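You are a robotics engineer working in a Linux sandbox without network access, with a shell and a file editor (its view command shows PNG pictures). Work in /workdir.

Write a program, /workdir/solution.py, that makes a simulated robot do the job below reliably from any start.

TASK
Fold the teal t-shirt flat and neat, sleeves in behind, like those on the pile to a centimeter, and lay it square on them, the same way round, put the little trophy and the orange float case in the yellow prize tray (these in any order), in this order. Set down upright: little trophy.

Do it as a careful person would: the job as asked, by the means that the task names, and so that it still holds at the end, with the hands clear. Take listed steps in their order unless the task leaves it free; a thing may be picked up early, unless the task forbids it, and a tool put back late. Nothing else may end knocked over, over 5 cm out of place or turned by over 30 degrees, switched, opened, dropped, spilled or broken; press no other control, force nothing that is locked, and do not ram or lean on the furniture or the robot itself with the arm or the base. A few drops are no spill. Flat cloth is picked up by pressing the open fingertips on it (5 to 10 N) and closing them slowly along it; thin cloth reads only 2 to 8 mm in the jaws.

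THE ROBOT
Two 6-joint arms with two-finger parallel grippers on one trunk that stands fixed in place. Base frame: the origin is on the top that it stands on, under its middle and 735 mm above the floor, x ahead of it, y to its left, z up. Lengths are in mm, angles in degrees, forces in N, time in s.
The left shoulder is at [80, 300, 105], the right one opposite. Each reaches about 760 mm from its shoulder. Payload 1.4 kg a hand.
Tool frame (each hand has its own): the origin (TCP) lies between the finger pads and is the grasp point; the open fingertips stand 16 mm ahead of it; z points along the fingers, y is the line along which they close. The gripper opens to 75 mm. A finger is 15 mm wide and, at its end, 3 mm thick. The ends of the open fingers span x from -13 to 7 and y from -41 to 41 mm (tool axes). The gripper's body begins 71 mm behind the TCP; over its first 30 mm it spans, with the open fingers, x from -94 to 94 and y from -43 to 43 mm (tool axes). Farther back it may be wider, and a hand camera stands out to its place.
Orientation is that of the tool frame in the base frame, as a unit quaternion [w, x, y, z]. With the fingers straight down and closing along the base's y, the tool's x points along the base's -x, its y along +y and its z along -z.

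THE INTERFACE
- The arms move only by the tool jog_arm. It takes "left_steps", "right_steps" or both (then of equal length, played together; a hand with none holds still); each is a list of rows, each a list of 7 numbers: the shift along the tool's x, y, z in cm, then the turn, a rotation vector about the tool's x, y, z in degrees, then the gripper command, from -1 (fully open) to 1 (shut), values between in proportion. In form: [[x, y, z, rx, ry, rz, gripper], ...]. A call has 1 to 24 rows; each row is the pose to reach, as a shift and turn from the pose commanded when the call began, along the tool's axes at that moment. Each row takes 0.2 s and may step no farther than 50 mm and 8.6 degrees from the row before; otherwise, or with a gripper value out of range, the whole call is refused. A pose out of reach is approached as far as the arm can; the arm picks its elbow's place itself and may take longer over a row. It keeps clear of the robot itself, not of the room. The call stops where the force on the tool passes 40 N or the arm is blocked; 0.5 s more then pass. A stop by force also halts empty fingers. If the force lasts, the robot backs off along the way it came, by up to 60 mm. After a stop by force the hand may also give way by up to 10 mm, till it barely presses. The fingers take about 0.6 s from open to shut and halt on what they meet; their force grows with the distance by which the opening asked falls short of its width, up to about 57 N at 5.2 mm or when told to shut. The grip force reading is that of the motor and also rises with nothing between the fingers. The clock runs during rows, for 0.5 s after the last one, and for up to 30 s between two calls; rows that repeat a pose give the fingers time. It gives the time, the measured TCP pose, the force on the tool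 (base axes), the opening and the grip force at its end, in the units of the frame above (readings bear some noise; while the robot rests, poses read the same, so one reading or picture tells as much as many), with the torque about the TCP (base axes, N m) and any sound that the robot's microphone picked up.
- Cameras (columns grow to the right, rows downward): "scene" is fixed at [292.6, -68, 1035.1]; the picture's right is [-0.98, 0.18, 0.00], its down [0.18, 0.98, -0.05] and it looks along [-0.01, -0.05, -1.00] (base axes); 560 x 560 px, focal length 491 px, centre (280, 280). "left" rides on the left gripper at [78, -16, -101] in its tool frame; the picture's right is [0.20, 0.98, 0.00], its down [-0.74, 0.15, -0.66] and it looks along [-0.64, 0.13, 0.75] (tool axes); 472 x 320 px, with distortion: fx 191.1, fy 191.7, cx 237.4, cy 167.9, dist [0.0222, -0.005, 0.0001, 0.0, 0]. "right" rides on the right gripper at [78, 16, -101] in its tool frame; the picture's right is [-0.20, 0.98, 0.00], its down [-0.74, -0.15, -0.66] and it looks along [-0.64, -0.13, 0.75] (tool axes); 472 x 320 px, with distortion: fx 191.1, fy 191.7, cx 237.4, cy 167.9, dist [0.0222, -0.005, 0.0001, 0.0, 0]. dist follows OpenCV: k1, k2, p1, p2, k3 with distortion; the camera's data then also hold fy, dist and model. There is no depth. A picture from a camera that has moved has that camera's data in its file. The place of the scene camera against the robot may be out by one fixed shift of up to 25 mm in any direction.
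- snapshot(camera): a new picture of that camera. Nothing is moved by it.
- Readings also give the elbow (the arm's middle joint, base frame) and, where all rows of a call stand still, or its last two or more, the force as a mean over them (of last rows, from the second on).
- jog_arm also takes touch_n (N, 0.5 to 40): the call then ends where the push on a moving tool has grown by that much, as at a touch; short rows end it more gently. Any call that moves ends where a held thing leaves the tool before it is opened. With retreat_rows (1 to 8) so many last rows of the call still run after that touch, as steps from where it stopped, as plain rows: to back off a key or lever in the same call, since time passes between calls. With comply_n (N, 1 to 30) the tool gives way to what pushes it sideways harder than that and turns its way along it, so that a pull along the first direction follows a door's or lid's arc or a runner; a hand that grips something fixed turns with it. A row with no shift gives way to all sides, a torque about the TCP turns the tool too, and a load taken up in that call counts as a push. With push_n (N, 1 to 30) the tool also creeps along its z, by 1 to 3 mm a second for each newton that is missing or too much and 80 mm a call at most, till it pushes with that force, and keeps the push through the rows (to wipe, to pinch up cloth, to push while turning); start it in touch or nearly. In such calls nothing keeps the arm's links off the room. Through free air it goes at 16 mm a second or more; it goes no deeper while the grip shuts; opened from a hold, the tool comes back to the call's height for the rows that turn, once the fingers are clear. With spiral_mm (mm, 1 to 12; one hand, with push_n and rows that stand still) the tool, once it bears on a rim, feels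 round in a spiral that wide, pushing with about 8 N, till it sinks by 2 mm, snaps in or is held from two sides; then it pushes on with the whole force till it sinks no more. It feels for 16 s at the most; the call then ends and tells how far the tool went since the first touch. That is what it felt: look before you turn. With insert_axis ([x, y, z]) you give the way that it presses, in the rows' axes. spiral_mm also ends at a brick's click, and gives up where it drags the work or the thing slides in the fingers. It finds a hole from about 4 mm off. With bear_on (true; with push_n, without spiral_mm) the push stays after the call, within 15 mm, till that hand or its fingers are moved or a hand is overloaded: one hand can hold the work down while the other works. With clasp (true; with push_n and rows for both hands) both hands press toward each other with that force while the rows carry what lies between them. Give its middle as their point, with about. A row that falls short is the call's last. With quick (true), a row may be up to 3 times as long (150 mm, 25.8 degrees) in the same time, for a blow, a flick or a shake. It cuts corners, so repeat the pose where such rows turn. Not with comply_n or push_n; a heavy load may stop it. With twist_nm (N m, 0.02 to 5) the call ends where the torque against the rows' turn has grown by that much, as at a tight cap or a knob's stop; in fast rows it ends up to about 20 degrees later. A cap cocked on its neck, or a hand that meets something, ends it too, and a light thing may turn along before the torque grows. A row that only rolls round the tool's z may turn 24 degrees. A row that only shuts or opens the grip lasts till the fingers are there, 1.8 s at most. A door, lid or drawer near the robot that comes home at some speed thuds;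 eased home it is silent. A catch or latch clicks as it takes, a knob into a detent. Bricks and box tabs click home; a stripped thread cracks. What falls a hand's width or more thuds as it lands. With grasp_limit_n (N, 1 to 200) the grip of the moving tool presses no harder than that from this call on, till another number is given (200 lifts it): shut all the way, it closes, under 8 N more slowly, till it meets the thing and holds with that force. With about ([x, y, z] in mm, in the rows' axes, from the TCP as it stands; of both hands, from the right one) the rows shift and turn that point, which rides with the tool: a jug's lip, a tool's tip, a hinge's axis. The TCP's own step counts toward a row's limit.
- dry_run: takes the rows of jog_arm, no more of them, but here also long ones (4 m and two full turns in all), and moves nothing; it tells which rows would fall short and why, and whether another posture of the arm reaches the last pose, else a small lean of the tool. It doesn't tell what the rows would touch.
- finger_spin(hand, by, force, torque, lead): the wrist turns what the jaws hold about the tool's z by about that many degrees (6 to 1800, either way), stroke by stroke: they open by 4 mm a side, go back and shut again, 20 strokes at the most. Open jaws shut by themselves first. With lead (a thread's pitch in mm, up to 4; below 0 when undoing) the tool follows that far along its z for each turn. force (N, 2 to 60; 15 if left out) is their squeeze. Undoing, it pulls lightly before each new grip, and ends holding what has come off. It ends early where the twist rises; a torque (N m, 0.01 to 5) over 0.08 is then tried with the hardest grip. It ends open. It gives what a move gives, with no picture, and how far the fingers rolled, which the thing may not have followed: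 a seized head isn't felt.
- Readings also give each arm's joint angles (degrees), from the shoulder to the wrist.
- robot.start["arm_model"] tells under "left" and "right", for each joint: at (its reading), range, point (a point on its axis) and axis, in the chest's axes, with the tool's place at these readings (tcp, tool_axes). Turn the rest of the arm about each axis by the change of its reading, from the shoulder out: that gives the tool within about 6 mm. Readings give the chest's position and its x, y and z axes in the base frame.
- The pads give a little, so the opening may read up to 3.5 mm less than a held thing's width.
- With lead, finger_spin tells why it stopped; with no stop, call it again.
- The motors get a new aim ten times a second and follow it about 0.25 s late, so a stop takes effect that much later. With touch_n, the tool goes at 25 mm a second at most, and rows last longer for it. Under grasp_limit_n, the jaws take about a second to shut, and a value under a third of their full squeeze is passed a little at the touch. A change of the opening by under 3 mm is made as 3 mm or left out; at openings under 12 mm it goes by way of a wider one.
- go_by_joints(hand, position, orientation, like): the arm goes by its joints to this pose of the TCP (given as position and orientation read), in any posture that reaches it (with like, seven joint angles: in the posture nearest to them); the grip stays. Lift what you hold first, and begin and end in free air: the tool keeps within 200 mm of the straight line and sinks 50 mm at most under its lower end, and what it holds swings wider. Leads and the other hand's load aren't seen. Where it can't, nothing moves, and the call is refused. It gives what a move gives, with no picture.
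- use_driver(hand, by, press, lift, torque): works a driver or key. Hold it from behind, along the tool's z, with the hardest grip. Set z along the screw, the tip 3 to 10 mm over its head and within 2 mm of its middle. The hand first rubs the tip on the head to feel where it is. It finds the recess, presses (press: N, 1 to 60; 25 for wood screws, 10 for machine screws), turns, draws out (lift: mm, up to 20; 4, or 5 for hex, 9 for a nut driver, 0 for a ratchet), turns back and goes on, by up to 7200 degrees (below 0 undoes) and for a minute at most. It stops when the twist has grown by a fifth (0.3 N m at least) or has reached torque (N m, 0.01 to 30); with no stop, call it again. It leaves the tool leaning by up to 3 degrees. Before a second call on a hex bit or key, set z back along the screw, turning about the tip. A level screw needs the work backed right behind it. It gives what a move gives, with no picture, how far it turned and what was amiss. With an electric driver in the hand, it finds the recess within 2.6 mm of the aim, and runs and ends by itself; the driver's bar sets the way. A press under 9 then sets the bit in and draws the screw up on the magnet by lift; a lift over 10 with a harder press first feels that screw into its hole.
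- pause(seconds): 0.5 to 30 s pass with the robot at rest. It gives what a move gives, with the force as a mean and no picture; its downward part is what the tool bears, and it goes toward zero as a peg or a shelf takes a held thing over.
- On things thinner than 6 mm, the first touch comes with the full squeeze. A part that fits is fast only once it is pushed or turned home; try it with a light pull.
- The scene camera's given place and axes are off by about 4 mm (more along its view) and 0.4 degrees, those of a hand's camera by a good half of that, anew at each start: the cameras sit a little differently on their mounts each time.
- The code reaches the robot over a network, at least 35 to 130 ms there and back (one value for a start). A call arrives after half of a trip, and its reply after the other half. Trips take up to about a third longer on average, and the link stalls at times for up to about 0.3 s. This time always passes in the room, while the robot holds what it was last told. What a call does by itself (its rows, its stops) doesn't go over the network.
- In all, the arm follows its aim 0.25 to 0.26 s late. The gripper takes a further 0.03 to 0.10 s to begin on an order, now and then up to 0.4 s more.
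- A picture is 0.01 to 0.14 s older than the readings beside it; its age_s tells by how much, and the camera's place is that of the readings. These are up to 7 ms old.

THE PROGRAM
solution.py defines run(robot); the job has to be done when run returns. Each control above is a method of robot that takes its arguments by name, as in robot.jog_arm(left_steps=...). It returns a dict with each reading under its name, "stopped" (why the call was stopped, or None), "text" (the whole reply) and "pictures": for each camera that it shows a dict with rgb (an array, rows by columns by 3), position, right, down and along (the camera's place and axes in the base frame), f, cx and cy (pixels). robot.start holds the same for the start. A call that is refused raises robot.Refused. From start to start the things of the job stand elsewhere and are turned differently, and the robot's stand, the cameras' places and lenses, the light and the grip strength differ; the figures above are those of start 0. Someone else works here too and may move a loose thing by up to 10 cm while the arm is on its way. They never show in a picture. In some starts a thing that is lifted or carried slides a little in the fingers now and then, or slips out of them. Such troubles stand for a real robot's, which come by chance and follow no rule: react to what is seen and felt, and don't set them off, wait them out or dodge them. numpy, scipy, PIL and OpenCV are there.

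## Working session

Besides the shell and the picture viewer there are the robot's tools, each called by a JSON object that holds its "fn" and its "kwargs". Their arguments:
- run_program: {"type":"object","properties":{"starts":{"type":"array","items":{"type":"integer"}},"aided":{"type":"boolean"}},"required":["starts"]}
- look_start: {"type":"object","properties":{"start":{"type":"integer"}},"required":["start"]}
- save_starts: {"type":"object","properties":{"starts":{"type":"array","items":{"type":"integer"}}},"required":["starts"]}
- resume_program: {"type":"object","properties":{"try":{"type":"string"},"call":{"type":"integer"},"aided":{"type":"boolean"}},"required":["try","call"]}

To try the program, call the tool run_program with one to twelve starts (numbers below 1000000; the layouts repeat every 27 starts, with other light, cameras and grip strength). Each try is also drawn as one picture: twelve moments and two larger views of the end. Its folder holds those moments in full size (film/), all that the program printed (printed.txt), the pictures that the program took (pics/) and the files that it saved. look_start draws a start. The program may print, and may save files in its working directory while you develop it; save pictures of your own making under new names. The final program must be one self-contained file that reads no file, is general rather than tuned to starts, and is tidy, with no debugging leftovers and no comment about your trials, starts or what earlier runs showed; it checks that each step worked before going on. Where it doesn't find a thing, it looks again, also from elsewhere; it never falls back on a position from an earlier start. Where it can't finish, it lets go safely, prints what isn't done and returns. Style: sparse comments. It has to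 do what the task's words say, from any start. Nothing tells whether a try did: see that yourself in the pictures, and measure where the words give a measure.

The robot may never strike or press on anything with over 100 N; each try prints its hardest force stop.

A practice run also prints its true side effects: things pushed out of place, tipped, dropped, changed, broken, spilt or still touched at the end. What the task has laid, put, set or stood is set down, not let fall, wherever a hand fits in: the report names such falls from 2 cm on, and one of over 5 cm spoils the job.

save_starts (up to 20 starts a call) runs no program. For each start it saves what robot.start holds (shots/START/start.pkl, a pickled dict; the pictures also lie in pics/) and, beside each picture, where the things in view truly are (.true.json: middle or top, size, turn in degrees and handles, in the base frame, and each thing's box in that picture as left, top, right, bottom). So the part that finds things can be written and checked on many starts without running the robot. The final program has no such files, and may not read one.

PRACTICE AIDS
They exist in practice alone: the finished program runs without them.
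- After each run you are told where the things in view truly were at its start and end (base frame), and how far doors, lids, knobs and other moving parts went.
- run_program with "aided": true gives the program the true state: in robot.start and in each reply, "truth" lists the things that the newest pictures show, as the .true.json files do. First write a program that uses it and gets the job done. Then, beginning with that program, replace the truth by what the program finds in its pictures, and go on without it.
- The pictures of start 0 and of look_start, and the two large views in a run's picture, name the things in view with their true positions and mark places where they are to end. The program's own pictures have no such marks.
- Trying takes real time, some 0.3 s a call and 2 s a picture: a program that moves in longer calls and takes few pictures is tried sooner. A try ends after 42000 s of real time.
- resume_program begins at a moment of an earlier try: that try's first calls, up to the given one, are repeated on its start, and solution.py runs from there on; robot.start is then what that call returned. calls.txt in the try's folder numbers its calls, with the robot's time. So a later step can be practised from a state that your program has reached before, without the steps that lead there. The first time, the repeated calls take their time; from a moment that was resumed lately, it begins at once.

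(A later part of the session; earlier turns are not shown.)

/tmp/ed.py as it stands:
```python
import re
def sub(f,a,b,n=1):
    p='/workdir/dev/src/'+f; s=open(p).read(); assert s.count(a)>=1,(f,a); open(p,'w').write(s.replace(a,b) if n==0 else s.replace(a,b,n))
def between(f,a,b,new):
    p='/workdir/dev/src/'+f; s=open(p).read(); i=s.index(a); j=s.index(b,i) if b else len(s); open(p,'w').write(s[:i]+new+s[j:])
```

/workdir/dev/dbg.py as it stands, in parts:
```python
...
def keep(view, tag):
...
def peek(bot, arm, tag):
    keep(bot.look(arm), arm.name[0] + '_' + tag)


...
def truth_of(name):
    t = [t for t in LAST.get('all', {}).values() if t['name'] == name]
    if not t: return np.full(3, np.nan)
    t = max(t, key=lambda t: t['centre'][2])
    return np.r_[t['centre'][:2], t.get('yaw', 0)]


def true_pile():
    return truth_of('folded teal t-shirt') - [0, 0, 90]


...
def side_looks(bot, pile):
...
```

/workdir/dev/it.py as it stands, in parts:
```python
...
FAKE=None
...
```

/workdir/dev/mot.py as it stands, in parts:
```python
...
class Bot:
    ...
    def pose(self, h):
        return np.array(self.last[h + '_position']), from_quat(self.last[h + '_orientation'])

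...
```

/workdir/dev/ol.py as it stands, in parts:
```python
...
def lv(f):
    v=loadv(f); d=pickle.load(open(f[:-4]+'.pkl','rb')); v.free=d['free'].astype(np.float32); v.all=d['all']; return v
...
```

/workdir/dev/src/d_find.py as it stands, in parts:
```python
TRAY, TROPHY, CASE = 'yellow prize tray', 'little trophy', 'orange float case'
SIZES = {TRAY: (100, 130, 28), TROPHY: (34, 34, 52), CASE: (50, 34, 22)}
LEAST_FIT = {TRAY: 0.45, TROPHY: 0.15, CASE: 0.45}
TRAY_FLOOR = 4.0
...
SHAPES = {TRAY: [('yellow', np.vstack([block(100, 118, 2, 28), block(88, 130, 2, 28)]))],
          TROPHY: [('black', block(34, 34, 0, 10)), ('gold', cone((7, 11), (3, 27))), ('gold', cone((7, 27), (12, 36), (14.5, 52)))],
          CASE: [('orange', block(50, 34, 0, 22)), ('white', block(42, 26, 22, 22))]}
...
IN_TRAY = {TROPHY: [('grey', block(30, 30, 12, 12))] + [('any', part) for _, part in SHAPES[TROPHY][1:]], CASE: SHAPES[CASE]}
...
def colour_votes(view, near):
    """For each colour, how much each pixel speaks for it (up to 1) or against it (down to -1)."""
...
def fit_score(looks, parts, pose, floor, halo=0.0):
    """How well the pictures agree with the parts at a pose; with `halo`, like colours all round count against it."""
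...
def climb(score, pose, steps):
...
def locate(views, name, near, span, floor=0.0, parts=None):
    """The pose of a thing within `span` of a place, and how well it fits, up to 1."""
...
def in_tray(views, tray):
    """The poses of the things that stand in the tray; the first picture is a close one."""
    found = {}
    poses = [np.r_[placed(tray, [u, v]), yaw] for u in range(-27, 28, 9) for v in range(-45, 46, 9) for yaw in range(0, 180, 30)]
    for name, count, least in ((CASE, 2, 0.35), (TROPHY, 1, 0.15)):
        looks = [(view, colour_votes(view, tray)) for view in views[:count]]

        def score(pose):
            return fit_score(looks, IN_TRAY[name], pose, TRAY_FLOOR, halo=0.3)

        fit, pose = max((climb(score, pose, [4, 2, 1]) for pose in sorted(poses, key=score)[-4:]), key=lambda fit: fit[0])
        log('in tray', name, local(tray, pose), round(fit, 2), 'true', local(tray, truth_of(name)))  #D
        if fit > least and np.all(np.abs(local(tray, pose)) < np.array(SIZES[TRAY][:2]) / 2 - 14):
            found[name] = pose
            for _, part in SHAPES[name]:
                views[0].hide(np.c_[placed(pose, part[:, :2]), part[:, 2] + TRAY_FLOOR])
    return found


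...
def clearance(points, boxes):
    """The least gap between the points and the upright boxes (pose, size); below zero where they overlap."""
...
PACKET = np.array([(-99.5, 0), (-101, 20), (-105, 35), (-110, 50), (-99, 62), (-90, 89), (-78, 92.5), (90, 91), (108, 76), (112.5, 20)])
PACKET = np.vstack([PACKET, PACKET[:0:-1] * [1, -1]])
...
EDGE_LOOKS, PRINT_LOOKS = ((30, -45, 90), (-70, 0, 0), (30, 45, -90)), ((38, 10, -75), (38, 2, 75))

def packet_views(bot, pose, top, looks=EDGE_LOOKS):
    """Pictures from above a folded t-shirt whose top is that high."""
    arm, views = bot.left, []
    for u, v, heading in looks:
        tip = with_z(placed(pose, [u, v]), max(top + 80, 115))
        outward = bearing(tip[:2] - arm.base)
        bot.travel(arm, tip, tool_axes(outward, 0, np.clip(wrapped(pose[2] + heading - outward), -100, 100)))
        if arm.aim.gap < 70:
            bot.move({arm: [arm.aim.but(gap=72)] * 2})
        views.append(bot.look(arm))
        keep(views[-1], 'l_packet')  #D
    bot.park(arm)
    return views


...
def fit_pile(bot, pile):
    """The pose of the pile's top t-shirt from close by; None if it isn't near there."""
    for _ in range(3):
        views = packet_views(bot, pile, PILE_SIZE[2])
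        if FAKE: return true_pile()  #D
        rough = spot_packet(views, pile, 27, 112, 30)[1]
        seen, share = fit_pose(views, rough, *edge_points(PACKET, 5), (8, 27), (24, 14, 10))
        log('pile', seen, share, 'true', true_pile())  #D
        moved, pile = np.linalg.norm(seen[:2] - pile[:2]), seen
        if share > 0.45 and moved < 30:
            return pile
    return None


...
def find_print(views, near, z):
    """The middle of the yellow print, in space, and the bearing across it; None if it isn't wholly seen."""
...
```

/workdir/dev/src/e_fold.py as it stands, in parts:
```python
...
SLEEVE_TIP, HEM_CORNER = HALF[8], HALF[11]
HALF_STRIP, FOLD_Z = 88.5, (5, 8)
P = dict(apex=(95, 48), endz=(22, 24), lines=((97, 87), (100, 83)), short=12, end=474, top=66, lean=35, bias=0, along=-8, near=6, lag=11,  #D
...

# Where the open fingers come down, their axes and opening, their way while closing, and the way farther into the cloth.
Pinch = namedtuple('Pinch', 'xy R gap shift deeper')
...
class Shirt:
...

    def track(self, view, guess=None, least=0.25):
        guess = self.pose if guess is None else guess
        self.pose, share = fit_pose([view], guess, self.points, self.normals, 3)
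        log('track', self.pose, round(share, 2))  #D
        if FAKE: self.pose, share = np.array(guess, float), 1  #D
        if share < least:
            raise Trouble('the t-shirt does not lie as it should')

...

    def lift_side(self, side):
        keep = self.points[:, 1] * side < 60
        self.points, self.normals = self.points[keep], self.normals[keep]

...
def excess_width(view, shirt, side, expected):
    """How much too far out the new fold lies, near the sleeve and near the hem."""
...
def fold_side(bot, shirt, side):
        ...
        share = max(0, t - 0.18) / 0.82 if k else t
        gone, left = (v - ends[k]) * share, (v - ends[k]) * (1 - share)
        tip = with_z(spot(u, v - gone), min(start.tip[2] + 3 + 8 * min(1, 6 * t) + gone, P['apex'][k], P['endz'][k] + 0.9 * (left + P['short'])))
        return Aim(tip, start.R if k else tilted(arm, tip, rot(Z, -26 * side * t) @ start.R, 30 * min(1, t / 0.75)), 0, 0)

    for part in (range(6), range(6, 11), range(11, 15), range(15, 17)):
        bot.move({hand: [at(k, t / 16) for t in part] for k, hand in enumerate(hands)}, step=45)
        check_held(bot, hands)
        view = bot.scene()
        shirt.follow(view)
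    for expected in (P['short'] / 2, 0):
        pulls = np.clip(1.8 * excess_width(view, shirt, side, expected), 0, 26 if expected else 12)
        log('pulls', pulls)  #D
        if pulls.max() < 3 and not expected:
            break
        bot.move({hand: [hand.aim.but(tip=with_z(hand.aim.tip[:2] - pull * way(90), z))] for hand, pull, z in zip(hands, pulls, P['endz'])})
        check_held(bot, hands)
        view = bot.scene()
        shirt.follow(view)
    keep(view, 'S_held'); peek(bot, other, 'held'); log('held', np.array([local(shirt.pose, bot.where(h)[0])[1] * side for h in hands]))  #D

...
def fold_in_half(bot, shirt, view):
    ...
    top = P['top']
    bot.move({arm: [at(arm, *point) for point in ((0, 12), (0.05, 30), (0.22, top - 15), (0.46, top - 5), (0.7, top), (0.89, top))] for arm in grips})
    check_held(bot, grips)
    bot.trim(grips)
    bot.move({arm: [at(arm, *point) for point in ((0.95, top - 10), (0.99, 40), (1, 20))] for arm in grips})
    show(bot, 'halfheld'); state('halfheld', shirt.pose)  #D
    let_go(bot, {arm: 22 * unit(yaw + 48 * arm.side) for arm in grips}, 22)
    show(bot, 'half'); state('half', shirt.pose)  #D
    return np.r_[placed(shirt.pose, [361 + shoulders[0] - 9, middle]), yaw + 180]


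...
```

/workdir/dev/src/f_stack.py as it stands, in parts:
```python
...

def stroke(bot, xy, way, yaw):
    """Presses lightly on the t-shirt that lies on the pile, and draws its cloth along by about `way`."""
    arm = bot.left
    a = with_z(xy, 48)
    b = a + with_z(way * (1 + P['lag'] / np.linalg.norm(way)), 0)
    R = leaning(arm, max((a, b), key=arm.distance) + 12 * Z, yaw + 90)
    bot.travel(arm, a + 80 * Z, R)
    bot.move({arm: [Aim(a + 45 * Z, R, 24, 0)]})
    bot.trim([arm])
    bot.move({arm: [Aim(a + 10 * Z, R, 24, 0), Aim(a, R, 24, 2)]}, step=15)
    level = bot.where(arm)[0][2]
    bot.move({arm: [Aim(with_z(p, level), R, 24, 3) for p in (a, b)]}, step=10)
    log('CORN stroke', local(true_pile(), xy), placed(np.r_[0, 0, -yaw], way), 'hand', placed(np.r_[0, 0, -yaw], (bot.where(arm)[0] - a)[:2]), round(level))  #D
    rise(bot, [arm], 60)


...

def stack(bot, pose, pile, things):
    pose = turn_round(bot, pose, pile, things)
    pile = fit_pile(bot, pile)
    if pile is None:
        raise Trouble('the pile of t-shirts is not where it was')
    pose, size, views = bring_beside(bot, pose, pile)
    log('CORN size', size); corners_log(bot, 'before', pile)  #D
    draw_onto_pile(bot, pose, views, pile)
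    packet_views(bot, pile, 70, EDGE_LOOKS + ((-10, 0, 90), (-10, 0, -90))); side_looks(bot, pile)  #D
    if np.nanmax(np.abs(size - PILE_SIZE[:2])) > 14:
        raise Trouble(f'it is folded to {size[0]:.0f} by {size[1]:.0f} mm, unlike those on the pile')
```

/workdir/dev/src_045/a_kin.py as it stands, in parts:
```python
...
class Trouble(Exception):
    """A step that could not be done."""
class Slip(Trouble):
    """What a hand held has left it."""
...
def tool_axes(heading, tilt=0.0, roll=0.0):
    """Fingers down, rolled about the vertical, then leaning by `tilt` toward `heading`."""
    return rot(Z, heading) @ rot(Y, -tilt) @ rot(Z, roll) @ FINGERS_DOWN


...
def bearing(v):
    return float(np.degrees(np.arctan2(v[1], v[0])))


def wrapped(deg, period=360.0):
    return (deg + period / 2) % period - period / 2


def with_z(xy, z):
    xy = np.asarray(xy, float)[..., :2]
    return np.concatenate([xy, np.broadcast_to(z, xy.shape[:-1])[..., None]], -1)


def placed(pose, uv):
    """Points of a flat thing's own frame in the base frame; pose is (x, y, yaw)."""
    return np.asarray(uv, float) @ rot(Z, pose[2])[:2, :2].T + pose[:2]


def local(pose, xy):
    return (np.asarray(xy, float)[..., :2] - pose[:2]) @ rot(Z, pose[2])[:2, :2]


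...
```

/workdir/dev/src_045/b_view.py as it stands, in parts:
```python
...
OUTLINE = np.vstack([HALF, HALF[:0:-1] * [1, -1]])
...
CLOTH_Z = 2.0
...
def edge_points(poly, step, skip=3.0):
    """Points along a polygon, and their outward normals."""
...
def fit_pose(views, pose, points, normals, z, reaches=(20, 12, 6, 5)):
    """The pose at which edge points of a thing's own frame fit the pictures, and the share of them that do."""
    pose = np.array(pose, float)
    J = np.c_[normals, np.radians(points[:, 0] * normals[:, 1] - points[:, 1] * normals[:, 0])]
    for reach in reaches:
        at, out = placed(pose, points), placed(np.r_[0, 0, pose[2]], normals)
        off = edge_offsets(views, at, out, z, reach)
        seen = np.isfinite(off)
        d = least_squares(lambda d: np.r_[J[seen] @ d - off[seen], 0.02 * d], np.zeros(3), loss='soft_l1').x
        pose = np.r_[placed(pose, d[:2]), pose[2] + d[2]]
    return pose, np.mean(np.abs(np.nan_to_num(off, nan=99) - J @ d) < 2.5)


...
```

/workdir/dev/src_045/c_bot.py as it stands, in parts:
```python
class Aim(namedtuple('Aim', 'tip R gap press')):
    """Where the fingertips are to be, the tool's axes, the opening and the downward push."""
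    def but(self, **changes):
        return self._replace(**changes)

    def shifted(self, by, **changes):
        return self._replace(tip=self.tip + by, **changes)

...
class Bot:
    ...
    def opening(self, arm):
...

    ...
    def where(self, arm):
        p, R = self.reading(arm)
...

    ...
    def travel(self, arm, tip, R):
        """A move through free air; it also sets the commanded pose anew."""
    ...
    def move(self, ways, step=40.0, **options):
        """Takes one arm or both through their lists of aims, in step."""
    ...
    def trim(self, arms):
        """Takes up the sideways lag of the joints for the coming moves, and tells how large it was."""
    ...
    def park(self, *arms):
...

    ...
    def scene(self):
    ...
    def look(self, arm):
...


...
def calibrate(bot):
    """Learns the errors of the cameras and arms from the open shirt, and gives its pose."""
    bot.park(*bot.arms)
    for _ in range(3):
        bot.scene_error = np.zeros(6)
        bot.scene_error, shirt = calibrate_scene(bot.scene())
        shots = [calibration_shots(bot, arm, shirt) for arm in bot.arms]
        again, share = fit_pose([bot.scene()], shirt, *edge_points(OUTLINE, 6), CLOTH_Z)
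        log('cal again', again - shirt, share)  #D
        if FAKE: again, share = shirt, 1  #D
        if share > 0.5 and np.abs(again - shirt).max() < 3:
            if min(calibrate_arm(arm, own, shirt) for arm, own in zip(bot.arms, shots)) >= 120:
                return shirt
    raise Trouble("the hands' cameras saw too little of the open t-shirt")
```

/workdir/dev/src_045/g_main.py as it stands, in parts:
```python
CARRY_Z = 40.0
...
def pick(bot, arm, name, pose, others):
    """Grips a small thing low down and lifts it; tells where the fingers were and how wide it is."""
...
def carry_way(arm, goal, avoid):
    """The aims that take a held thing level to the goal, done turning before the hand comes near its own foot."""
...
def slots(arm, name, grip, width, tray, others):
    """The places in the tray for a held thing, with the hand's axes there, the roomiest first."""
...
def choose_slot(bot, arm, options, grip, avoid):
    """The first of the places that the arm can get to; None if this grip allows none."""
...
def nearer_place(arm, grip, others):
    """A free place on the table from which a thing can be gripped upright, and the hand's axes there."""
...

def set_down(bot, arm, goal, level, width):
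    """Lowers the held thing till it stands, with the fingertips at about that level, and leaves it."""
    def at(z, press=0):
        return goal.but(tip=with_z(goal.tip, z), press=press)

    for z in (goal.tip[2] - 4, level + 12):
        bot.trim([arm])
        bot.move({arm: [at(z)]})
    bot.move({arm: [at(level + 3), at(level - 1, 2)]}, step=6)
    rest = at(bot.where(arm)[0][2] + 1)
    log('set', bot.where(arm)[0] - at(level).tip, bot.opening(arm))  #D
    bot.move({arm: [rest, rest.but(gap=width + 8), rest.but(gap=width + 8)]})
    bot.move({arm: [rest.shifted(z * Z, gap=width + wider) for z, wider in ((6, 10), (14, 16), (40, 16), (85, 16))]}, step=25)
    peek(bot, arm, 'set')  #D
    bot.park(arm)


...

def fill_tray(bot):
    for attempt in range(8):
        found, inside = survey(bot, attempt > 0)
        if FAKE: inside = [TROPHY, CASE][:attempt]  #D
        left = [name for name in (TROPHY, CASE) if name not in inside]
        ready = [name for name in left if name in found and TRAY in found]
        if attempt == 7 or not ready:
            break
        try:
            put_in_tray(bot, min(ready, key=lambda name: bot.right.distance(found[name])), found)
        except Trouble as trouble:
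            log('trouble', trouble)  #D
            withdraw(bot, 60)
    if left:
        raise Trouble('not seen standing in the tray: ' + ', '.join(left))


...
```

View /workdir/dev/o.png

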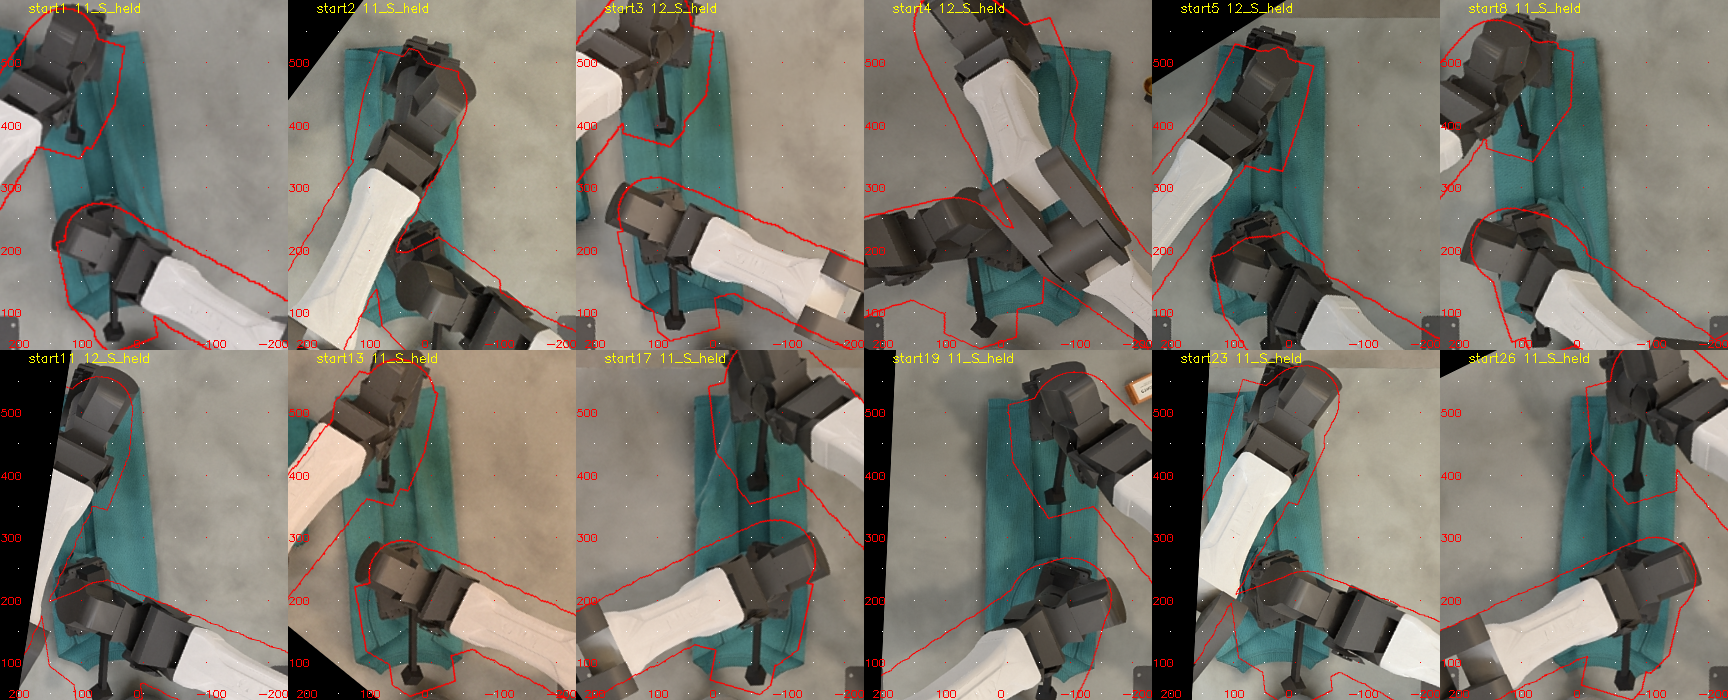

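```bash
cd /workdir; cat > /tmp/t3.py <<'E'
import sys,re; sys.argv=sys.argv[:1]
__name__='x'
exec(open('/workdir/dev/ol.py').read())
def log(*a): pass
out=[]
for d in sorted(glob.glob('runs/051_*')+glob.glob('runs/045_*')):
    L=open(d+'/log.txt').read().split('\n'); pics=[]
    for l in L:
        m=re.match(r'\[\d+\] pic (v/\S+)',l)
        if m: pics.append(d+'/'+m.group(1)+'.png')
        m=re.match(r'\[\d+\] pile \[(.*?)\] (\S+)',l)
        if m: pose=np.array(m.group(1).split(),float); last=pics[-3:]
    views=[lv(f) for f in last]; p=views[-1].all['folded teal t-shirtTrue']; fr=np.r_[p['centre'][:2],p['yaw']-90]
    each=[find_print([v],np.r_[placed(pose,[38,0]),pose[2]],42) for v in views]
    s=find_print(views,np.r_[placed(pose,[38,0]),pose[2]],42)
    f=lambda s:'      --       ' if s is None else '%5.1f %5.1f %4.1f'%(*local(fr,s),s[2]-fr[2])
    print(d[5:].ljust(12),'outline',f(pose),'| print',f(s),'|',' | '.join(f(e) for e in each))
    if s is not None: out.append(np.r_[local(fr,pose),pose[2]-fr[2],local(fr,s),s[2]-fr[2]])
print(np.mean(out,0),np.std(out,0))
E
python3 /tmp/t3.py
```

```text
045_start0   outline   1.3   1.5 -1.1 | print  42.0   0.9  1.2 |  41.9  -3.2  1.0 |  36.2   1.1  1.6 |  41.6   3.6  1.0
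045_start12  outline  -0.1  -0.8  0.1 | print  40.0  -1.3  1.4 |  38.9  -5.9  1.1 |  33.6  -1.6  1.5 |  40.4   2.8  1.7
045_start14  outline  -0.1   2.0  0.2 | print  41.3   1.6  1.4 |  41.7  -3.4  1.3 |  33.3   1.5  1.6 |  40.7   5.8  1.2
045_start15  outline  -0.0   0.6  0.9 | print  39.8  -0.8  1.2 |  38.8  -4.5  1.1 |  33.6  -1.1  1.3 |  40.2   2.4  1.3
045_start16  outline   0.0  -2.4 -2.3 | print  41.8  -1.4  0.4 |  40.4  -8.8  0.0 |  32.3   0.5  0.5 |  42.6   2.7  0.7
045_start20  outline   0.5   0.8 -1.0 | print  40.7   0.2  1.3 |  40.1  -4.7  1.2 |  33.4   0.0  1.4 |       --       
045_start21  outline   0.6   0.0 -0.8 | print  41.3  -1.0  0.7 |  41.5  -4.7  0.3 |  35.9  -0.8  0.9 |  40.8   1.8  0.7
045_start22  outline   1.6  -0.1 -0.5 | print  43.0   0.0  0.8 |  43.8  -3.7  0.9 |  36.6  -2.0  0.8 |  41.4   5.6  0.6
045_start24  outline  -0.1  -3.9 -1.1 | print  41.0  -4.1  1.0 |  41.1  -9.0  0.7 |  33.5  -3.5  1.3 |  40.5  -1.2  0.8
045_start6   outline   0.6  -1.0 -0.3 | print  41.5  -1.7  1.2 |  41.1  -4.8  1.1 |  35.4  -3.2  1.5 |  41.3   2.5  1.1
045_start7   outline  -1.2   1.6 -0.9 | print  39.5   0.1  0.8 |  39.8  -4.3  0.6 |  32.8   0.0  1.0 |       --       
045_start9   outline   0.9   1.5 -0.3 | print  42.0   1.9  1.8 |  42.7  -2.8  1.5 |  35.0   1.9  2.2 |  40.0   5.7  1.6
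051_start1   outline  -0.4  -2.0  0.4 | print  40.7  -3.1  1.4 |  40.1  -8.5  1.3 |  31.0  -2.7  1.8 |  41.1   0.5  1.2
051_start11  outline   0.5   0.9 -1.2 | print  41.6   0.7  0.9 |  41.7  -4.1  1.0 |  34.1   0.6  0.9 |  40.0   4.6  0.7
051_start13  outline  -0.4   1.6 -0.3 | print  41.1   1.6  1.3 |  41.1  -3.6  1.1 |  34.2   1.5  1.7 |  40.4   6.3  1.0
051_start17  outline   2.0  -3.2 -0.2 | print  41.8  -4.7  1.5 |  41.3  -7.2  1.2 |  36.2  -3.9  1.8 |  42.9  -4.1  1.5
051_start19  outline   1.8  -5.2 -1.9 | print  42.2  -4.4  1.6 |  40.2 -10.3  1.4 |  36.1  -2.3  1.7 |  43.2  -2.6  1.7
051_start2   outline  -0.4  -2.9 -1.4 | print  41.5  -2.6  0.7 |  41.8  -8.9  0.3 |  32.7  -2.8  1.0 |  40.4   2.9  0.6
051_start23  outline  -1.1  -1.3 -0.3 | print  39.6  -2.0  1.3 |  39.5  -5.7  1.0 |  32.9  -2.3  1.4 |  39.9   1.4  1.3
051_start26  outline   0.1  -1.9 -1.0 | print  41.5  -2.2  0.5 |  41.4  -5.7  0.4 |  34.4  -3.6  0.3 |  40.8   2.5  0.8
051_start3   outline   0.2  -1.0 -0.7 | print  41.5  -0.5  1.4 |  41.3  -4.3  1.2 |  36.1  -1.2  1.6 |  41.1   3.5  1.4
051_start4   outline   2.3   5.6  0.6 | print  42.6   4.2  1.2 |  45.0   2.9  0.9 |  35.4   3.4  1.5 |  40.8   6.1  1.1
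051_start5   outline  -0.8  -1.1 -0.7 | print  39.7  -2.2  1.2 |  39.3  -7.1  1.0 |  33.2  -1.2  1.6 |  39.8   0.4  0.9
051_start8   outline   0.1   1.3 -0.1 | print  40.7   0.6  1.4 |  41.1  -4.1  1.3 |  33.9   0.8  1.6 |  39.6   4.1  1.4
[ 0.3 -0.4 -0.6 41.2 -0.8  1.1] [0.9 2.3 0.7 0.9 2.1 0.4]
```

```bash
cd /workdir; cat > /tmp/e3.py <<'E'
exec(open('/tmp/ed.py').read())
between('e_fold.py','HALF_STRIP, FOLD_Z','# Where the open','''HALF_STRIP, FOLD_Z = 86.0, (5, 8)
P = dict(apex=(95, 48), endz=(22, 24), lines=((94.5, 84.5), (97.5, 80.5)), short=12, end=488, top=66, lean=35, bias=0, along=3,  #D
         cuff=(36, 17, 22), bite=36, wide=48, back=-15, high=122, aim=(4, 6))  #D

''')
sub('e_fold.py',"[361 + shoulders[0] - 9, middle]","[362 + shoulders[0], middle]")
sub('b_view.py',"""and the share of them that do.\"\"\"""","""and which of them do.\"\"\"""")
sub('b_view.py',"return pose, np.mean(np.abs(np.nan_to_num(off, nan=99) - J @ d) < 2.5)","return pose, np.abs(np.nan_to_num(off, nan=99) - J @ d) < 2.5")
sub('c_bot.py',"""        again, share = fit_pose([bot.scene()], shirt, *edge_points(OUTLINE, 6), CLOTH_Z)
        log('cal again', again - shirt, share)  #D
        if FAKE: again, share = shirt, 1  #D
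        if share > 0.5 and""","""        again, fitting = fit_pose([bot.scene()], shirt, *edge_points(OUTLINE, 6), CLOTH_Z)
        log('cal again', again - shirt, fitting.mean())  #D
        if FAKE: again, fitting = shirt, np.ones(1)  #D
        if fitting.mean() > 0.5 and""")
sub('d_find.py',"""        seen, share = fit_pose(views, rough, *edge_points(PACKET, 5), (8, 27), (24, 14, 10))
        log('pile', seen, share, 'true', true_pile())  #D""","""        seen, fitting = fit_pose(views, rough, *edge_points(PACKET, 5), (8, 27), (24, 14, 10))
        log('pile', seen, fitting.mean(), 'true', true_pile())  #D""")
sub('d_find.py',"if share > 0.45 and moved < 30","if fitting.mean() > 0.45 and moved < 30")
between('e_fold.py',"    def track(self","    def lift_side",'''    def track(self, view, guess=None):
        guess = self.pose if guess is None else guess
        self.pose, fitting = fit_pose([view], guess, self.points, self.normals, 3)
        log('track', self.pose, round(fitting.mean(), 2))  #D
        if FAKE: self.pose, fitting = np.array(guess, float), np.ones(1)  #D
        if fitting.mean() < 0.25:
            raise Trouble('the t-shirt does not lie as it should')

    def follow(self, view):
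        """Like track, but the arms may hide the cloth for the moment; tells whether a lengthwise edge was seen."""
        pose, fitting = fit_pose([view], self.pose, self.points, self.normals, 3)
        lengthwise = np.sum(fitting & (np.abs(self.normals[:, 1]) > 0.9))
        log('track', pose, round(fitting.mean(), 2), lengthwise)  #D
        sure = lengthwise >= 5 and fitting.mean() > 0.1 and not FAKE  #D
        if sure:
            self.pose = pose
        return sure

''')
sub('e_fold.py',"""        sure = lengthwise >= 5 and fitting.mean() > 0.1 and not FAKE  #D
""","""        sure = lengthwise >= 5 and fitting.mean() > 0.1
        if FAKE: sure = False  #D
""")
between('e_fold.py',"        view = bot.scene()\n        shirt.follow(view)\n    for expected","        log('pulls'",'''        view = bot.scene()
        sure = shirt.follow(view)
    for expected, blind in ((P['short'] / 2, (7, 16)), (0, (0, 4))):
        pulls = np.clip(1.8 * excess_width(view, shirt, side, expected), *((0, 26 if expected else 12) if sure else blind))
''')
sub('e_fold.py',"""        view = bot.scene()
        shirt.follow(view)
    keep(view, 'S_held')""","""        view = bot.scene()
        sure = shirt.follow(view)
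    keep(view, 'S_held')""")
between('d_find.py',"    poses = [np.r_[placed(tray, [u, v]), yaw]","        log('in tray'",'''    places = placed(tray, [(u, v) for u in range(-30, 31, 6) for v in range(-48, 49, 6)])
    for name, count, least in ((CASE, 2, 0.35), (TROPHY, 1, 0.15)):
        looks = [(view, colour_votes(view, tray)) for view in views[:count]]

        def score(pose):
            return fit_score(looks, IN_TRAY[name], pose, TRAY_FLOOR, halo=0.3)

        poses = [np.r_[xy, yaw] for xy in places for yaw in range(0, 180 if name == CASE else 90, 22)
                 if clearance(xy[None], [(pose, SIZES[other]) for other, pose in found.items()]) > 9]
        fit, pose = max((climb(score, pose, [3, 2, 1]) for pose in sorted(poses, key=score)[-8:]), key=lambda fit: fit[0])
''')
E
python3 /tmp/e3.py; python3 dev/it.py runs/051_start11/v/{55,61,73}_r_into.png runs/051_start{1,3,8,19,26}/v/*r_into.png runs/043_start23/v/*r_into.png 2>&1 | cut -c1-100 | paste - - - | head -30
cat > /tmp/t4.py <<'E'
import sys,re; sys.argv=sys.argv[:1]
__name__='x'
exec(open('/workdir/dev/ol.py').read())
for f in sorted(glob.glob('runs/051_*/v/*r_tray.png')):
    v=lv(f); t=v.all[TRAY+'False']; tr=np.r_[t['centre'][:2],t['yaw']]
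    seen,fit=locate([v],TRAY,tr,110); looks=[(v,colour_votes(v,tr))]
    sc=lambda p:round(fit_score(looks,SHAPES[TRAY],p,0,halo=1.0),2)
    print(f[5:].ljust(30),np.round(local(tr,seen)),round(fit,2),'at true',sc(tr),'off 15',[sc(np.r_[placed(tr,d),tr[2]]) for d in ((15,0),(-15,0),(0,15),(0,-15))],'off 30',[sc(np.r_[placed(tr,d),tr[2]]) for d in ((30,0),(-30,0),(0,30),(0,-30))])
E
python3 /tmp/t4.py | sed 's/np.float[0-9]*//g; s/[()]//g'
```

```text
runs/051_start11/v/55_r_into.png 0.88	    in tray orange float case [73.6 26.5] -0.09 true [  85.3 -197.3]	    in tray little trophy [  3.9 -33.1] 0.62 true [  4.6 -36. ]
runs/051_start11/v/61_r_into.png 0.63	    in tray orange float case [ 2.  22.9] 0.78 true [ 4.5 21.9]	    in tray little trophy [  3.1 -33.1] 0.62 true [  4.4 -35.1]
runs/051_start11/v/73_r_into.png 0.63	    in tray orange float case [ 2.1 22.1] 0.78 true [ 4.1 22.5]	    in tray little trophy [  4.1 -33.1] 0.59 true [  5.  -34.5]
runs/051_start1/v/45_r_into.png 0.88	    in tray orange float case [-33.3 -78.2] -0.05 true [  40.6 -241. ]	    in tray little trophy [ -2.3 -34.4] 0.55 true [ -1.7 -39.4]
runs/051_start1/v/51_r_into.png 0.59	    in tray orange float case [-1.5 25.9] 0.89 true [-1.9 24.6]	    in tray little trophy [ -2.2 -34.5] 0.56 true [ -1.8 -38.6]
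runs/051_start3/v/54_r_into.png 0.73	    in tray orange float case [ 0.1 -1.9] 0.82 true [ 1.3 -2.1]	    in tray little trophy [-15.   84.4] 0.73 true [  -0.2 -168.1]
runs/051_start3/v/59_r_into.png 0.73	    in tray orange float case [-0.6 -2.2] 0.83 true [ 0.8 -2.2]	    in tray little trophy [-26.7  85.6] 0.74 true [ 168.8 -148.9]
runs/051_start3/v/64_r_into.png 0.73	    in tray orange float case [-0.6 -2.2] 0.84 true [ 0.3 -2.3]	    in tray little trophy [-14.6  80.7] 0.66 true [ 168.3 -148.9]
runs/051_start3/v/69_r_into.png 0.73	    in tray orange float case [-0.8 -2.1] 0.83 true [ 0.3 -2.3]	    in tray little trophy [-21.8  86.6] 0.71 true [ 168.2 -148. ]
runs/051_start3/v/74_r_into.png 0.74	    in tray orange float case [-0.8 -2.1] 0.85 true [ 0.3 -2.3]	    in tray little trophy [-15.2  83.6] 0.74 true [ 167.2 -148.2]
runs/051_start3/v/79_r_into.png 0.74	    in tray orange float case [ 0.1 -1.9] 0.83 true [ 1.3 -2.1]	    in tray little trophy [-23.3  86.2] 0.72 true [ 171.5 -143.8]
runs/051_start3/v/84_r_into.png 0.73	    in tray orange float case [-0.6 -2.2] 0.85 true [ 0.3 -2.3]	    in tray little trophy [-34.7  85.1] 0.78 true [ 167.2 -148.2]
runs/051_start8/v/45_r_into.png 0.9	    in tray orange float case [-26.3  75.9] -0.18 true [ -14.9 -229. ]	    in tray little trophy [ -0.3 -35.1] 0.47 true [ -1.5 -37.2]
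runs/051_start8/v/51_r_into.png 0.67	    in tray orange float case [-0.9  5.6] 0.89 true [-1.8  5.2]	    in tray little trophy [ -0.4 -35.1] 0.48 true [ -1.7 -37.1]
runs/051_start19/v/52_r_into.png 0.81	    in tray orange float case [29.7 26. ] -0.18 true [ 120.3 -240.6]	    in tray little trophy [  1. -37.] 0.26 true [  3.2 -39.6]
runs/051_start19/v/58_r_into.png 0.45	    in tray orange float case [0.1 9. ] 0.87 true [3.1 7.4]	    in tray little trophy [  1. -36.] 0.36 true [  2.7 -39.6]
runs/051_start26/v/45_r_into.png 0.89	    in tray orange float case [30.  4.] -0.54 true [ 145.3 -299.8]	    in tray little trophy [  3. -35.] 0.63 true [  4.3 -36.8]
runs/051_start26/v/51_r_into.png 0.58	    in tray orange float case [ 3. 20.] 0.87 true [ 4.3 18.8]	    in tray little trophy [  1. -43.] 0.49 true [  2.3 -46.2]
runs/043_start23/v/11_r_into.png 0.96	    in tray orange float case [-14.6  82.6] -0.13 true [   6.4 -262.8]	    in tray little trophy [-11.3  84. ] 0.75 true [ -59.4 -152.3]
runs/043_start23/v/15_r_into.png 0.89	    in tray orange float case [21.6 -2.7] -0.32 true [   2.8 -263. ]	    in tray little trophy [ -4.1 -42.5] 0.34 true [ 13.5 -11.4]
runs/043_start23/v/21_r_into.png 0.74	    in tray orange float case [-13.2  34.1] -0.01 true [-3.4 31.9]	    in tray little trophy [  9.7 -44.8] 0.44 true [ 26.1 -13.5]
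051_start1/v/42_r_tray.png     [-0. -9.] 0.89 at true 0.9 off 15 [0.6, 0.6, 0.92, 0.88] off 30 [0.31, 0.29, 0.94, 0.83]
051_start1/v/48_r_tray.png     [-0.  1.] 0.67 at true 0.67 off 15 [0.34, 0.41, 0.32, 0.51] off 30 [0.04, 0.13, -0.0, 0.37]
051_start11/v/58_r_tray.png    [-2. -2.] 0.61 at true 0.53 off 15 [0.19, 0.36, 0.14, 0.41] off 30 [-0.11, 0.1, -0.14, 0.21]
051_start13/v/47_r_tray.png    [-1. -6.] 0.87 at true 0.86 off 15 [0.56, 0.57, 0.88, 0.85] off 30 [0.27, 0.26, 0.9, 0.8]
051_start13/v/53_r_tray.png    [-0. -2.] 0.7 at true 0.67 off 15 [0.35, 0.41, 0.27, 0.56] off 30 [0.07, 0.13, -0.03, 0.41]
051_start17/v/42_r_tray.png    [-2. 11.] 0.9 at true 0.85 off 15 [0.55, 0.64, 0.87, 0.83] off 30 [0.26, 0.33, 0.89, 0.77]
051_start17/v/48_r_tray.png    [-1.  2.] 0.54 at true 0.51 off 15 [0.1, 0.34, 0.27, 0.33] off 30 [-0.19, 0.03, -0.01, 0.18]
051_start19/v/49_r_tray.png    [-3. -6.] 0.82 at true 0.77 off 15 [0.52, 0.61, 0.79, 0.75] off 30 [0.23, 0.31, 0.81, 0.7]
051_start19/v/55_r_tray.png    [-2.  1.] 0.6 at true 0.56 off 15 [0.28, 0.44, 0.26, 0.4] off 30 [0.01, 0.2, 0.16, 0.3]
051_start2/v/45_r_tray.png     [-1. 38.] 0.84 at true 0.73 off 15 [0.44, 0.54, 0.76, 0.66] off 30 [0.18, 0.24, 0.79, 0.54]
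051_start2/v/51_r_tray.png     [-4.  2.] 0.74 at true 0.67 off 15 [0.31, 0.56, 0.33, 0.53] off 30 [0.01, 0.29, -0.01, 0.36]
051_start23/v/48_r_tray.png    [-2.  8.] 0.92 at true 0.87 off 15 [0.55, 0.65, 0.89, 0.85] off 30 [0.26, 0.34, 0.91, 0.79]
051_start23/v/54_r_tray.png    [-3.  1.] 0.58 at true 0.52 off 15 [0.17, 0.39, 0.2, 0.32] off 30 [-0.12, 0.11, -0.1, 0.11]
051_start26/v/42_r_tray.png    [-4. -8.] 0.92 at true 0.87 off 15 [0.58, 0.68, 0.88, 0.85] off 30 [0.29, 0.36, 0.9, 0.8]
051_start26/v/48_r_tray.png    [-5. -0.] 0.65 at true 0.58 off 15 [0.23, 0.47, 0.34, 0.42] off 30 [0.01, 0.28, 0.08, 0.27]
051_start3/v/48_r_tray.png     [-1. 37.] 0.84 at true 0.74 off 15 [0.48, 0.5, 0.77, 0.68] off 30 [0.24, 0.21, 0.8, 0.58]
051_start3/v/49_r_tray.png     [ 1. 53.] 0.58 at true 0.67 off 15 [0.4, 0.46, 0.5, 0.58] off 30 [0.16, 0.18, 0.52, 0.45]
051_start3/v/50_r_tray.png     [ 0. 30.] 0.84 at true 0.77 off 15 [0.52, 0.48, 0.79, 0.72] off 30 [0.28, 0.18, 0.83, 0.62]
051_start3/v/51_r_tray.png     [-2. -1.] 0.66 at true 0.62 off 15 [0.35, 0.42, 0.37, 0.54] off 30 [0.12, 0.15, 0.35, 0.4]
051_start4/v/47_r_tray.png     [-2. -7.] 0.91 at true 0.9 off 15 [0.59, 0.64, 0.92, 0.87] off 30 [0.3, 0.33, 0.94, 0.82]
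051_start4/v/53_r_tray.png     [-0. 38.] 0.76 at true 0.67 off 15 [0.36, 0.42, 0.69, 0.59] off 30 [0.09, 0.14, 0.73, 0.45]
051_start5/v/42_r_tray.png     [ -2. -10.] 0.91 at true 0.89 off 15 [0.58, 0.64, 0.91, 0.87] off 30 [0.3, 0.33, 0.93, 0.81]
051_start5/v/43_r_tray.png     [-2.  8.] 0.91 at true 0.87 off 15 [0.56, 0.63, 0.9, 0.84] off 30 [0.27, 0.33, 0.91, 0.78]
051_start5/v/49_r_tray.png     [-1.  1.] 0.48 at true 0.45 off 15 [0.12, 0.28, 0.12, 0.21] off 30 [-0.15, 0.01, -0.16, -0.1]
051_start8/v/42_r_tray.png     [-0.  3.] 0.93 at true 0.92 off 15 [0.62, 0.61, 0.94, 0.91] off 30 [0.32, 0.3, 0.96, 0.86]
051_start8/v/48_r_tray.png     [2. 1.] 0.8 at true 0.82 off 15 [0.49, 0.56, 0.5, 0.68] off 30 [0.2, 0.3, 0.4, 0.56]
```

```bash
cd /workdir; cat > /tmp/e4.py <<'E'
exec(open('/tmp/ed.py').read())
sub('d_find.py',"""            return fit_score(looks, IN_TRAY[name], pose, TRAY_FLOOR, halo=0.3)
""","""            inside = np.all(np.abs(local(tray, pose)) < np.array(SIZES[TRAY][:2]) / 2 - 14)
            return fit_score(looks, IN_TRAY[name], pose, TRAY_FLOOR, halo=0.3) if inside else -1.0
""")
sub('d_find.py',"        if fit > least and np.all(np.abs(local(tray, pose)) < np.array(SIZES[TRAY][:2]) / 2 - 14):","        if fit > least:")
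between('g_main.py',"def set_down(","def fill_tray(",'''def lower(bot, arm, goal, level):
    """Lowers the held thing till it stands; False, with the thing raised again, if it stands too high."""
    def at(z, press=0):
        return goal.but(tip=with_z(goal.tip, z), press=press)

    for z in (goal.tip[2] - 4, level + 12):
        bot.trim([arm])
        bot.move({arm: [at(z)]})
    if bot.where(arm)[0][2] < level + 19:
        bot.move({arm: [at(level + 3), at(level - 1, 2)]}, step=6)
    log('set', bot.where(arm)[0] - at(level).tip, bot.opening(arm))  #D
    if bot.where(arm)[0][2] < level + 8:
        return True
    bot.move({arm: [goal]})
    return False


def leave(bot, arm, width):
    rest = arm.aim.but(tip=with_z(arm.aim.tip, bot.where(arm)[0][2] + 1), press=0)
    bot.move({arm: [rest, rest.but(gap=width + 8), rest.but(gap=width + 8)]})
    bot.move({arm: [rest.shifted(z * Z, gap=width + wider) for z, wider in ((6, 10), (14, 16), (40, 16), (85, 16))]}, step=25)
    peek(bot, arm, 'set')  #D
    bot.park(arm)


def moved_tray(views, tray):
    """The tray's new pose if the pictures clearly show that it has been moved, else None."""
    seen, fit = locate(views, TRAY, tray, 110)
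    before = fit_score([(view, colour_votes(view, tray)) for view in views], SHAPES[TRAY], tray, 0.0, halo=1.0)
    log('tray', seen, round(fit, 2), round(before, 2), 'true', truth_of(TRAY))  #D
    if fit > max(LEAST_FIT[TRAY], before + 0.14) and np.linalg.norm(seen[:2] - tray[:2]) > 8:
        return np.r_[seen[:2], tray[2] + wrapped(seen[2] - tray[2], 180)]
    return None


def put_in_tray(bot, name, found):
    arm, tray = bot.right, found[TRAY]
    others = {other: (found[other], SIZES[other]) for other in found if other not in (name, TRAY)}
    avoid = found.get(TROPHY) if name == CASE else None
    grip, width = pick(bot, arm, name, found[name], [*others.values(), (tray, SIZES[TRAY])])
    for attempt in range(5):
        slot = choose_slot(bot, arm, slots(arm, name, grip, width, tray, others.values()), grip, avoid) if attempt < 4 else None
        place, R = slot or nearer_place(arm, grip, [*others.values(), (tray, SIZES[TRAY])])
        goal = Aim(with_z(place, grip.tip[2] + CARRY_Z), R, 0, 0)
        way, views = carry_way(arm, goal, avoid), []
        # The held thing hides the tray's far rim at the end of the way, but not shortly before.
        for part in filter(None, (way[:-3], way[-3:])):
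            bot.move({arm: part})
            views.append(bot.look(arm))
            keep(views[-1], 'r_tray')  #D
        if FAKE: bot.read[arm.name + '_finger_gap'] = width  #D
        if abs(bot.opening(arm) - width) > 6:
            raise Slip(f'the {name} slipped out of the fingers')
        seen = moved_tray(views + [bot.scene()], tray) if slot else None
        if seen is None and lower(bot, arm, goal, grip.tip[2] + TRAY_FLOOR * bool(slot)):
            return leave(bot, arm, width)
        if seen is not None:
            for other, (pose, size) in others.items():
                if clearance(pose[None, :2], [(tray, SIZES[TRAY])]) < 0:
                    others[other] = np.r_[placed(seen, local(tray, pose)), pose[2] + seen[2] - tray[2]], size
            tray = seen
    raise Trouble(f'no place was found for the {name}')


''')
between('f_stack.py',"def stroke(","def stack(",'''def on_pile(bot, pile):
    """How far the left, right, fold and collar edges of the uppermost t-shirt lie beyond those of the pile."""
    views = packet_views(bot, pile, 70, ((-60, 0, 0), (0, 30, 90), (0, -30, -90)), gap=0)
    return views


''')
sub('f_stack.py',"packet_views(bot, pile, 70, EDGE_LOOKS + ((-10, 0, 90), (-10, 0, -90))); side_looks(bot, pile)  #D","on_pile(bot, pile); packet_views(bot, pile, 70, ((60, 0, 0),), gap=0)  #D")
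between('d_find.py',"def packet_views(","        views.append(bot.look(arm))",'''def packet_views(bot, pose, top, looks=EDGE_LOOKS, gap=72):
    """Pictures from above a folded t-shirt whose top is that high."""
    arm, views = bot.left, []
    for u, v, heading in looks:
        tip = with_z(placed(pose, [u, v]), max(top + 80, 115))
        outward = bearing(tip[:2] - arm.base)
        bot.travel(arm, tip, tool_axes(outward, 0, np.clip(wrapped(pose[2] + heading - outward), -100, 100)))
        if abs(arm.aim.gap - gap) > 3:
            bot.move({arm: [arm.aim.but(gap=gap)] * 2})
''')
E
python3 /tmp/e4.py; B="dict(along=11)"; python3 dev/build.py "6:$B" "9:$B" "14:$B" "16:$B" "19:$B" "22:$B" && (timeout 570 python3 dev/fake.py 6 11 24 2>&1 | grep -E 'FAKE|calls|FAILED|Error|Not done|trouble')
```

```text
FAKE near 46 (111, 'l4', 'fore') [ 175. -133.   91.] [491. -42.  87.]
6 calls 176 t 263
11 calls 176 t 260
FAKE near 46 (111, 'l4', 'fore') [ 175. -128.   91.] [491. -36.  87.]
24 calls 176 t 259
```

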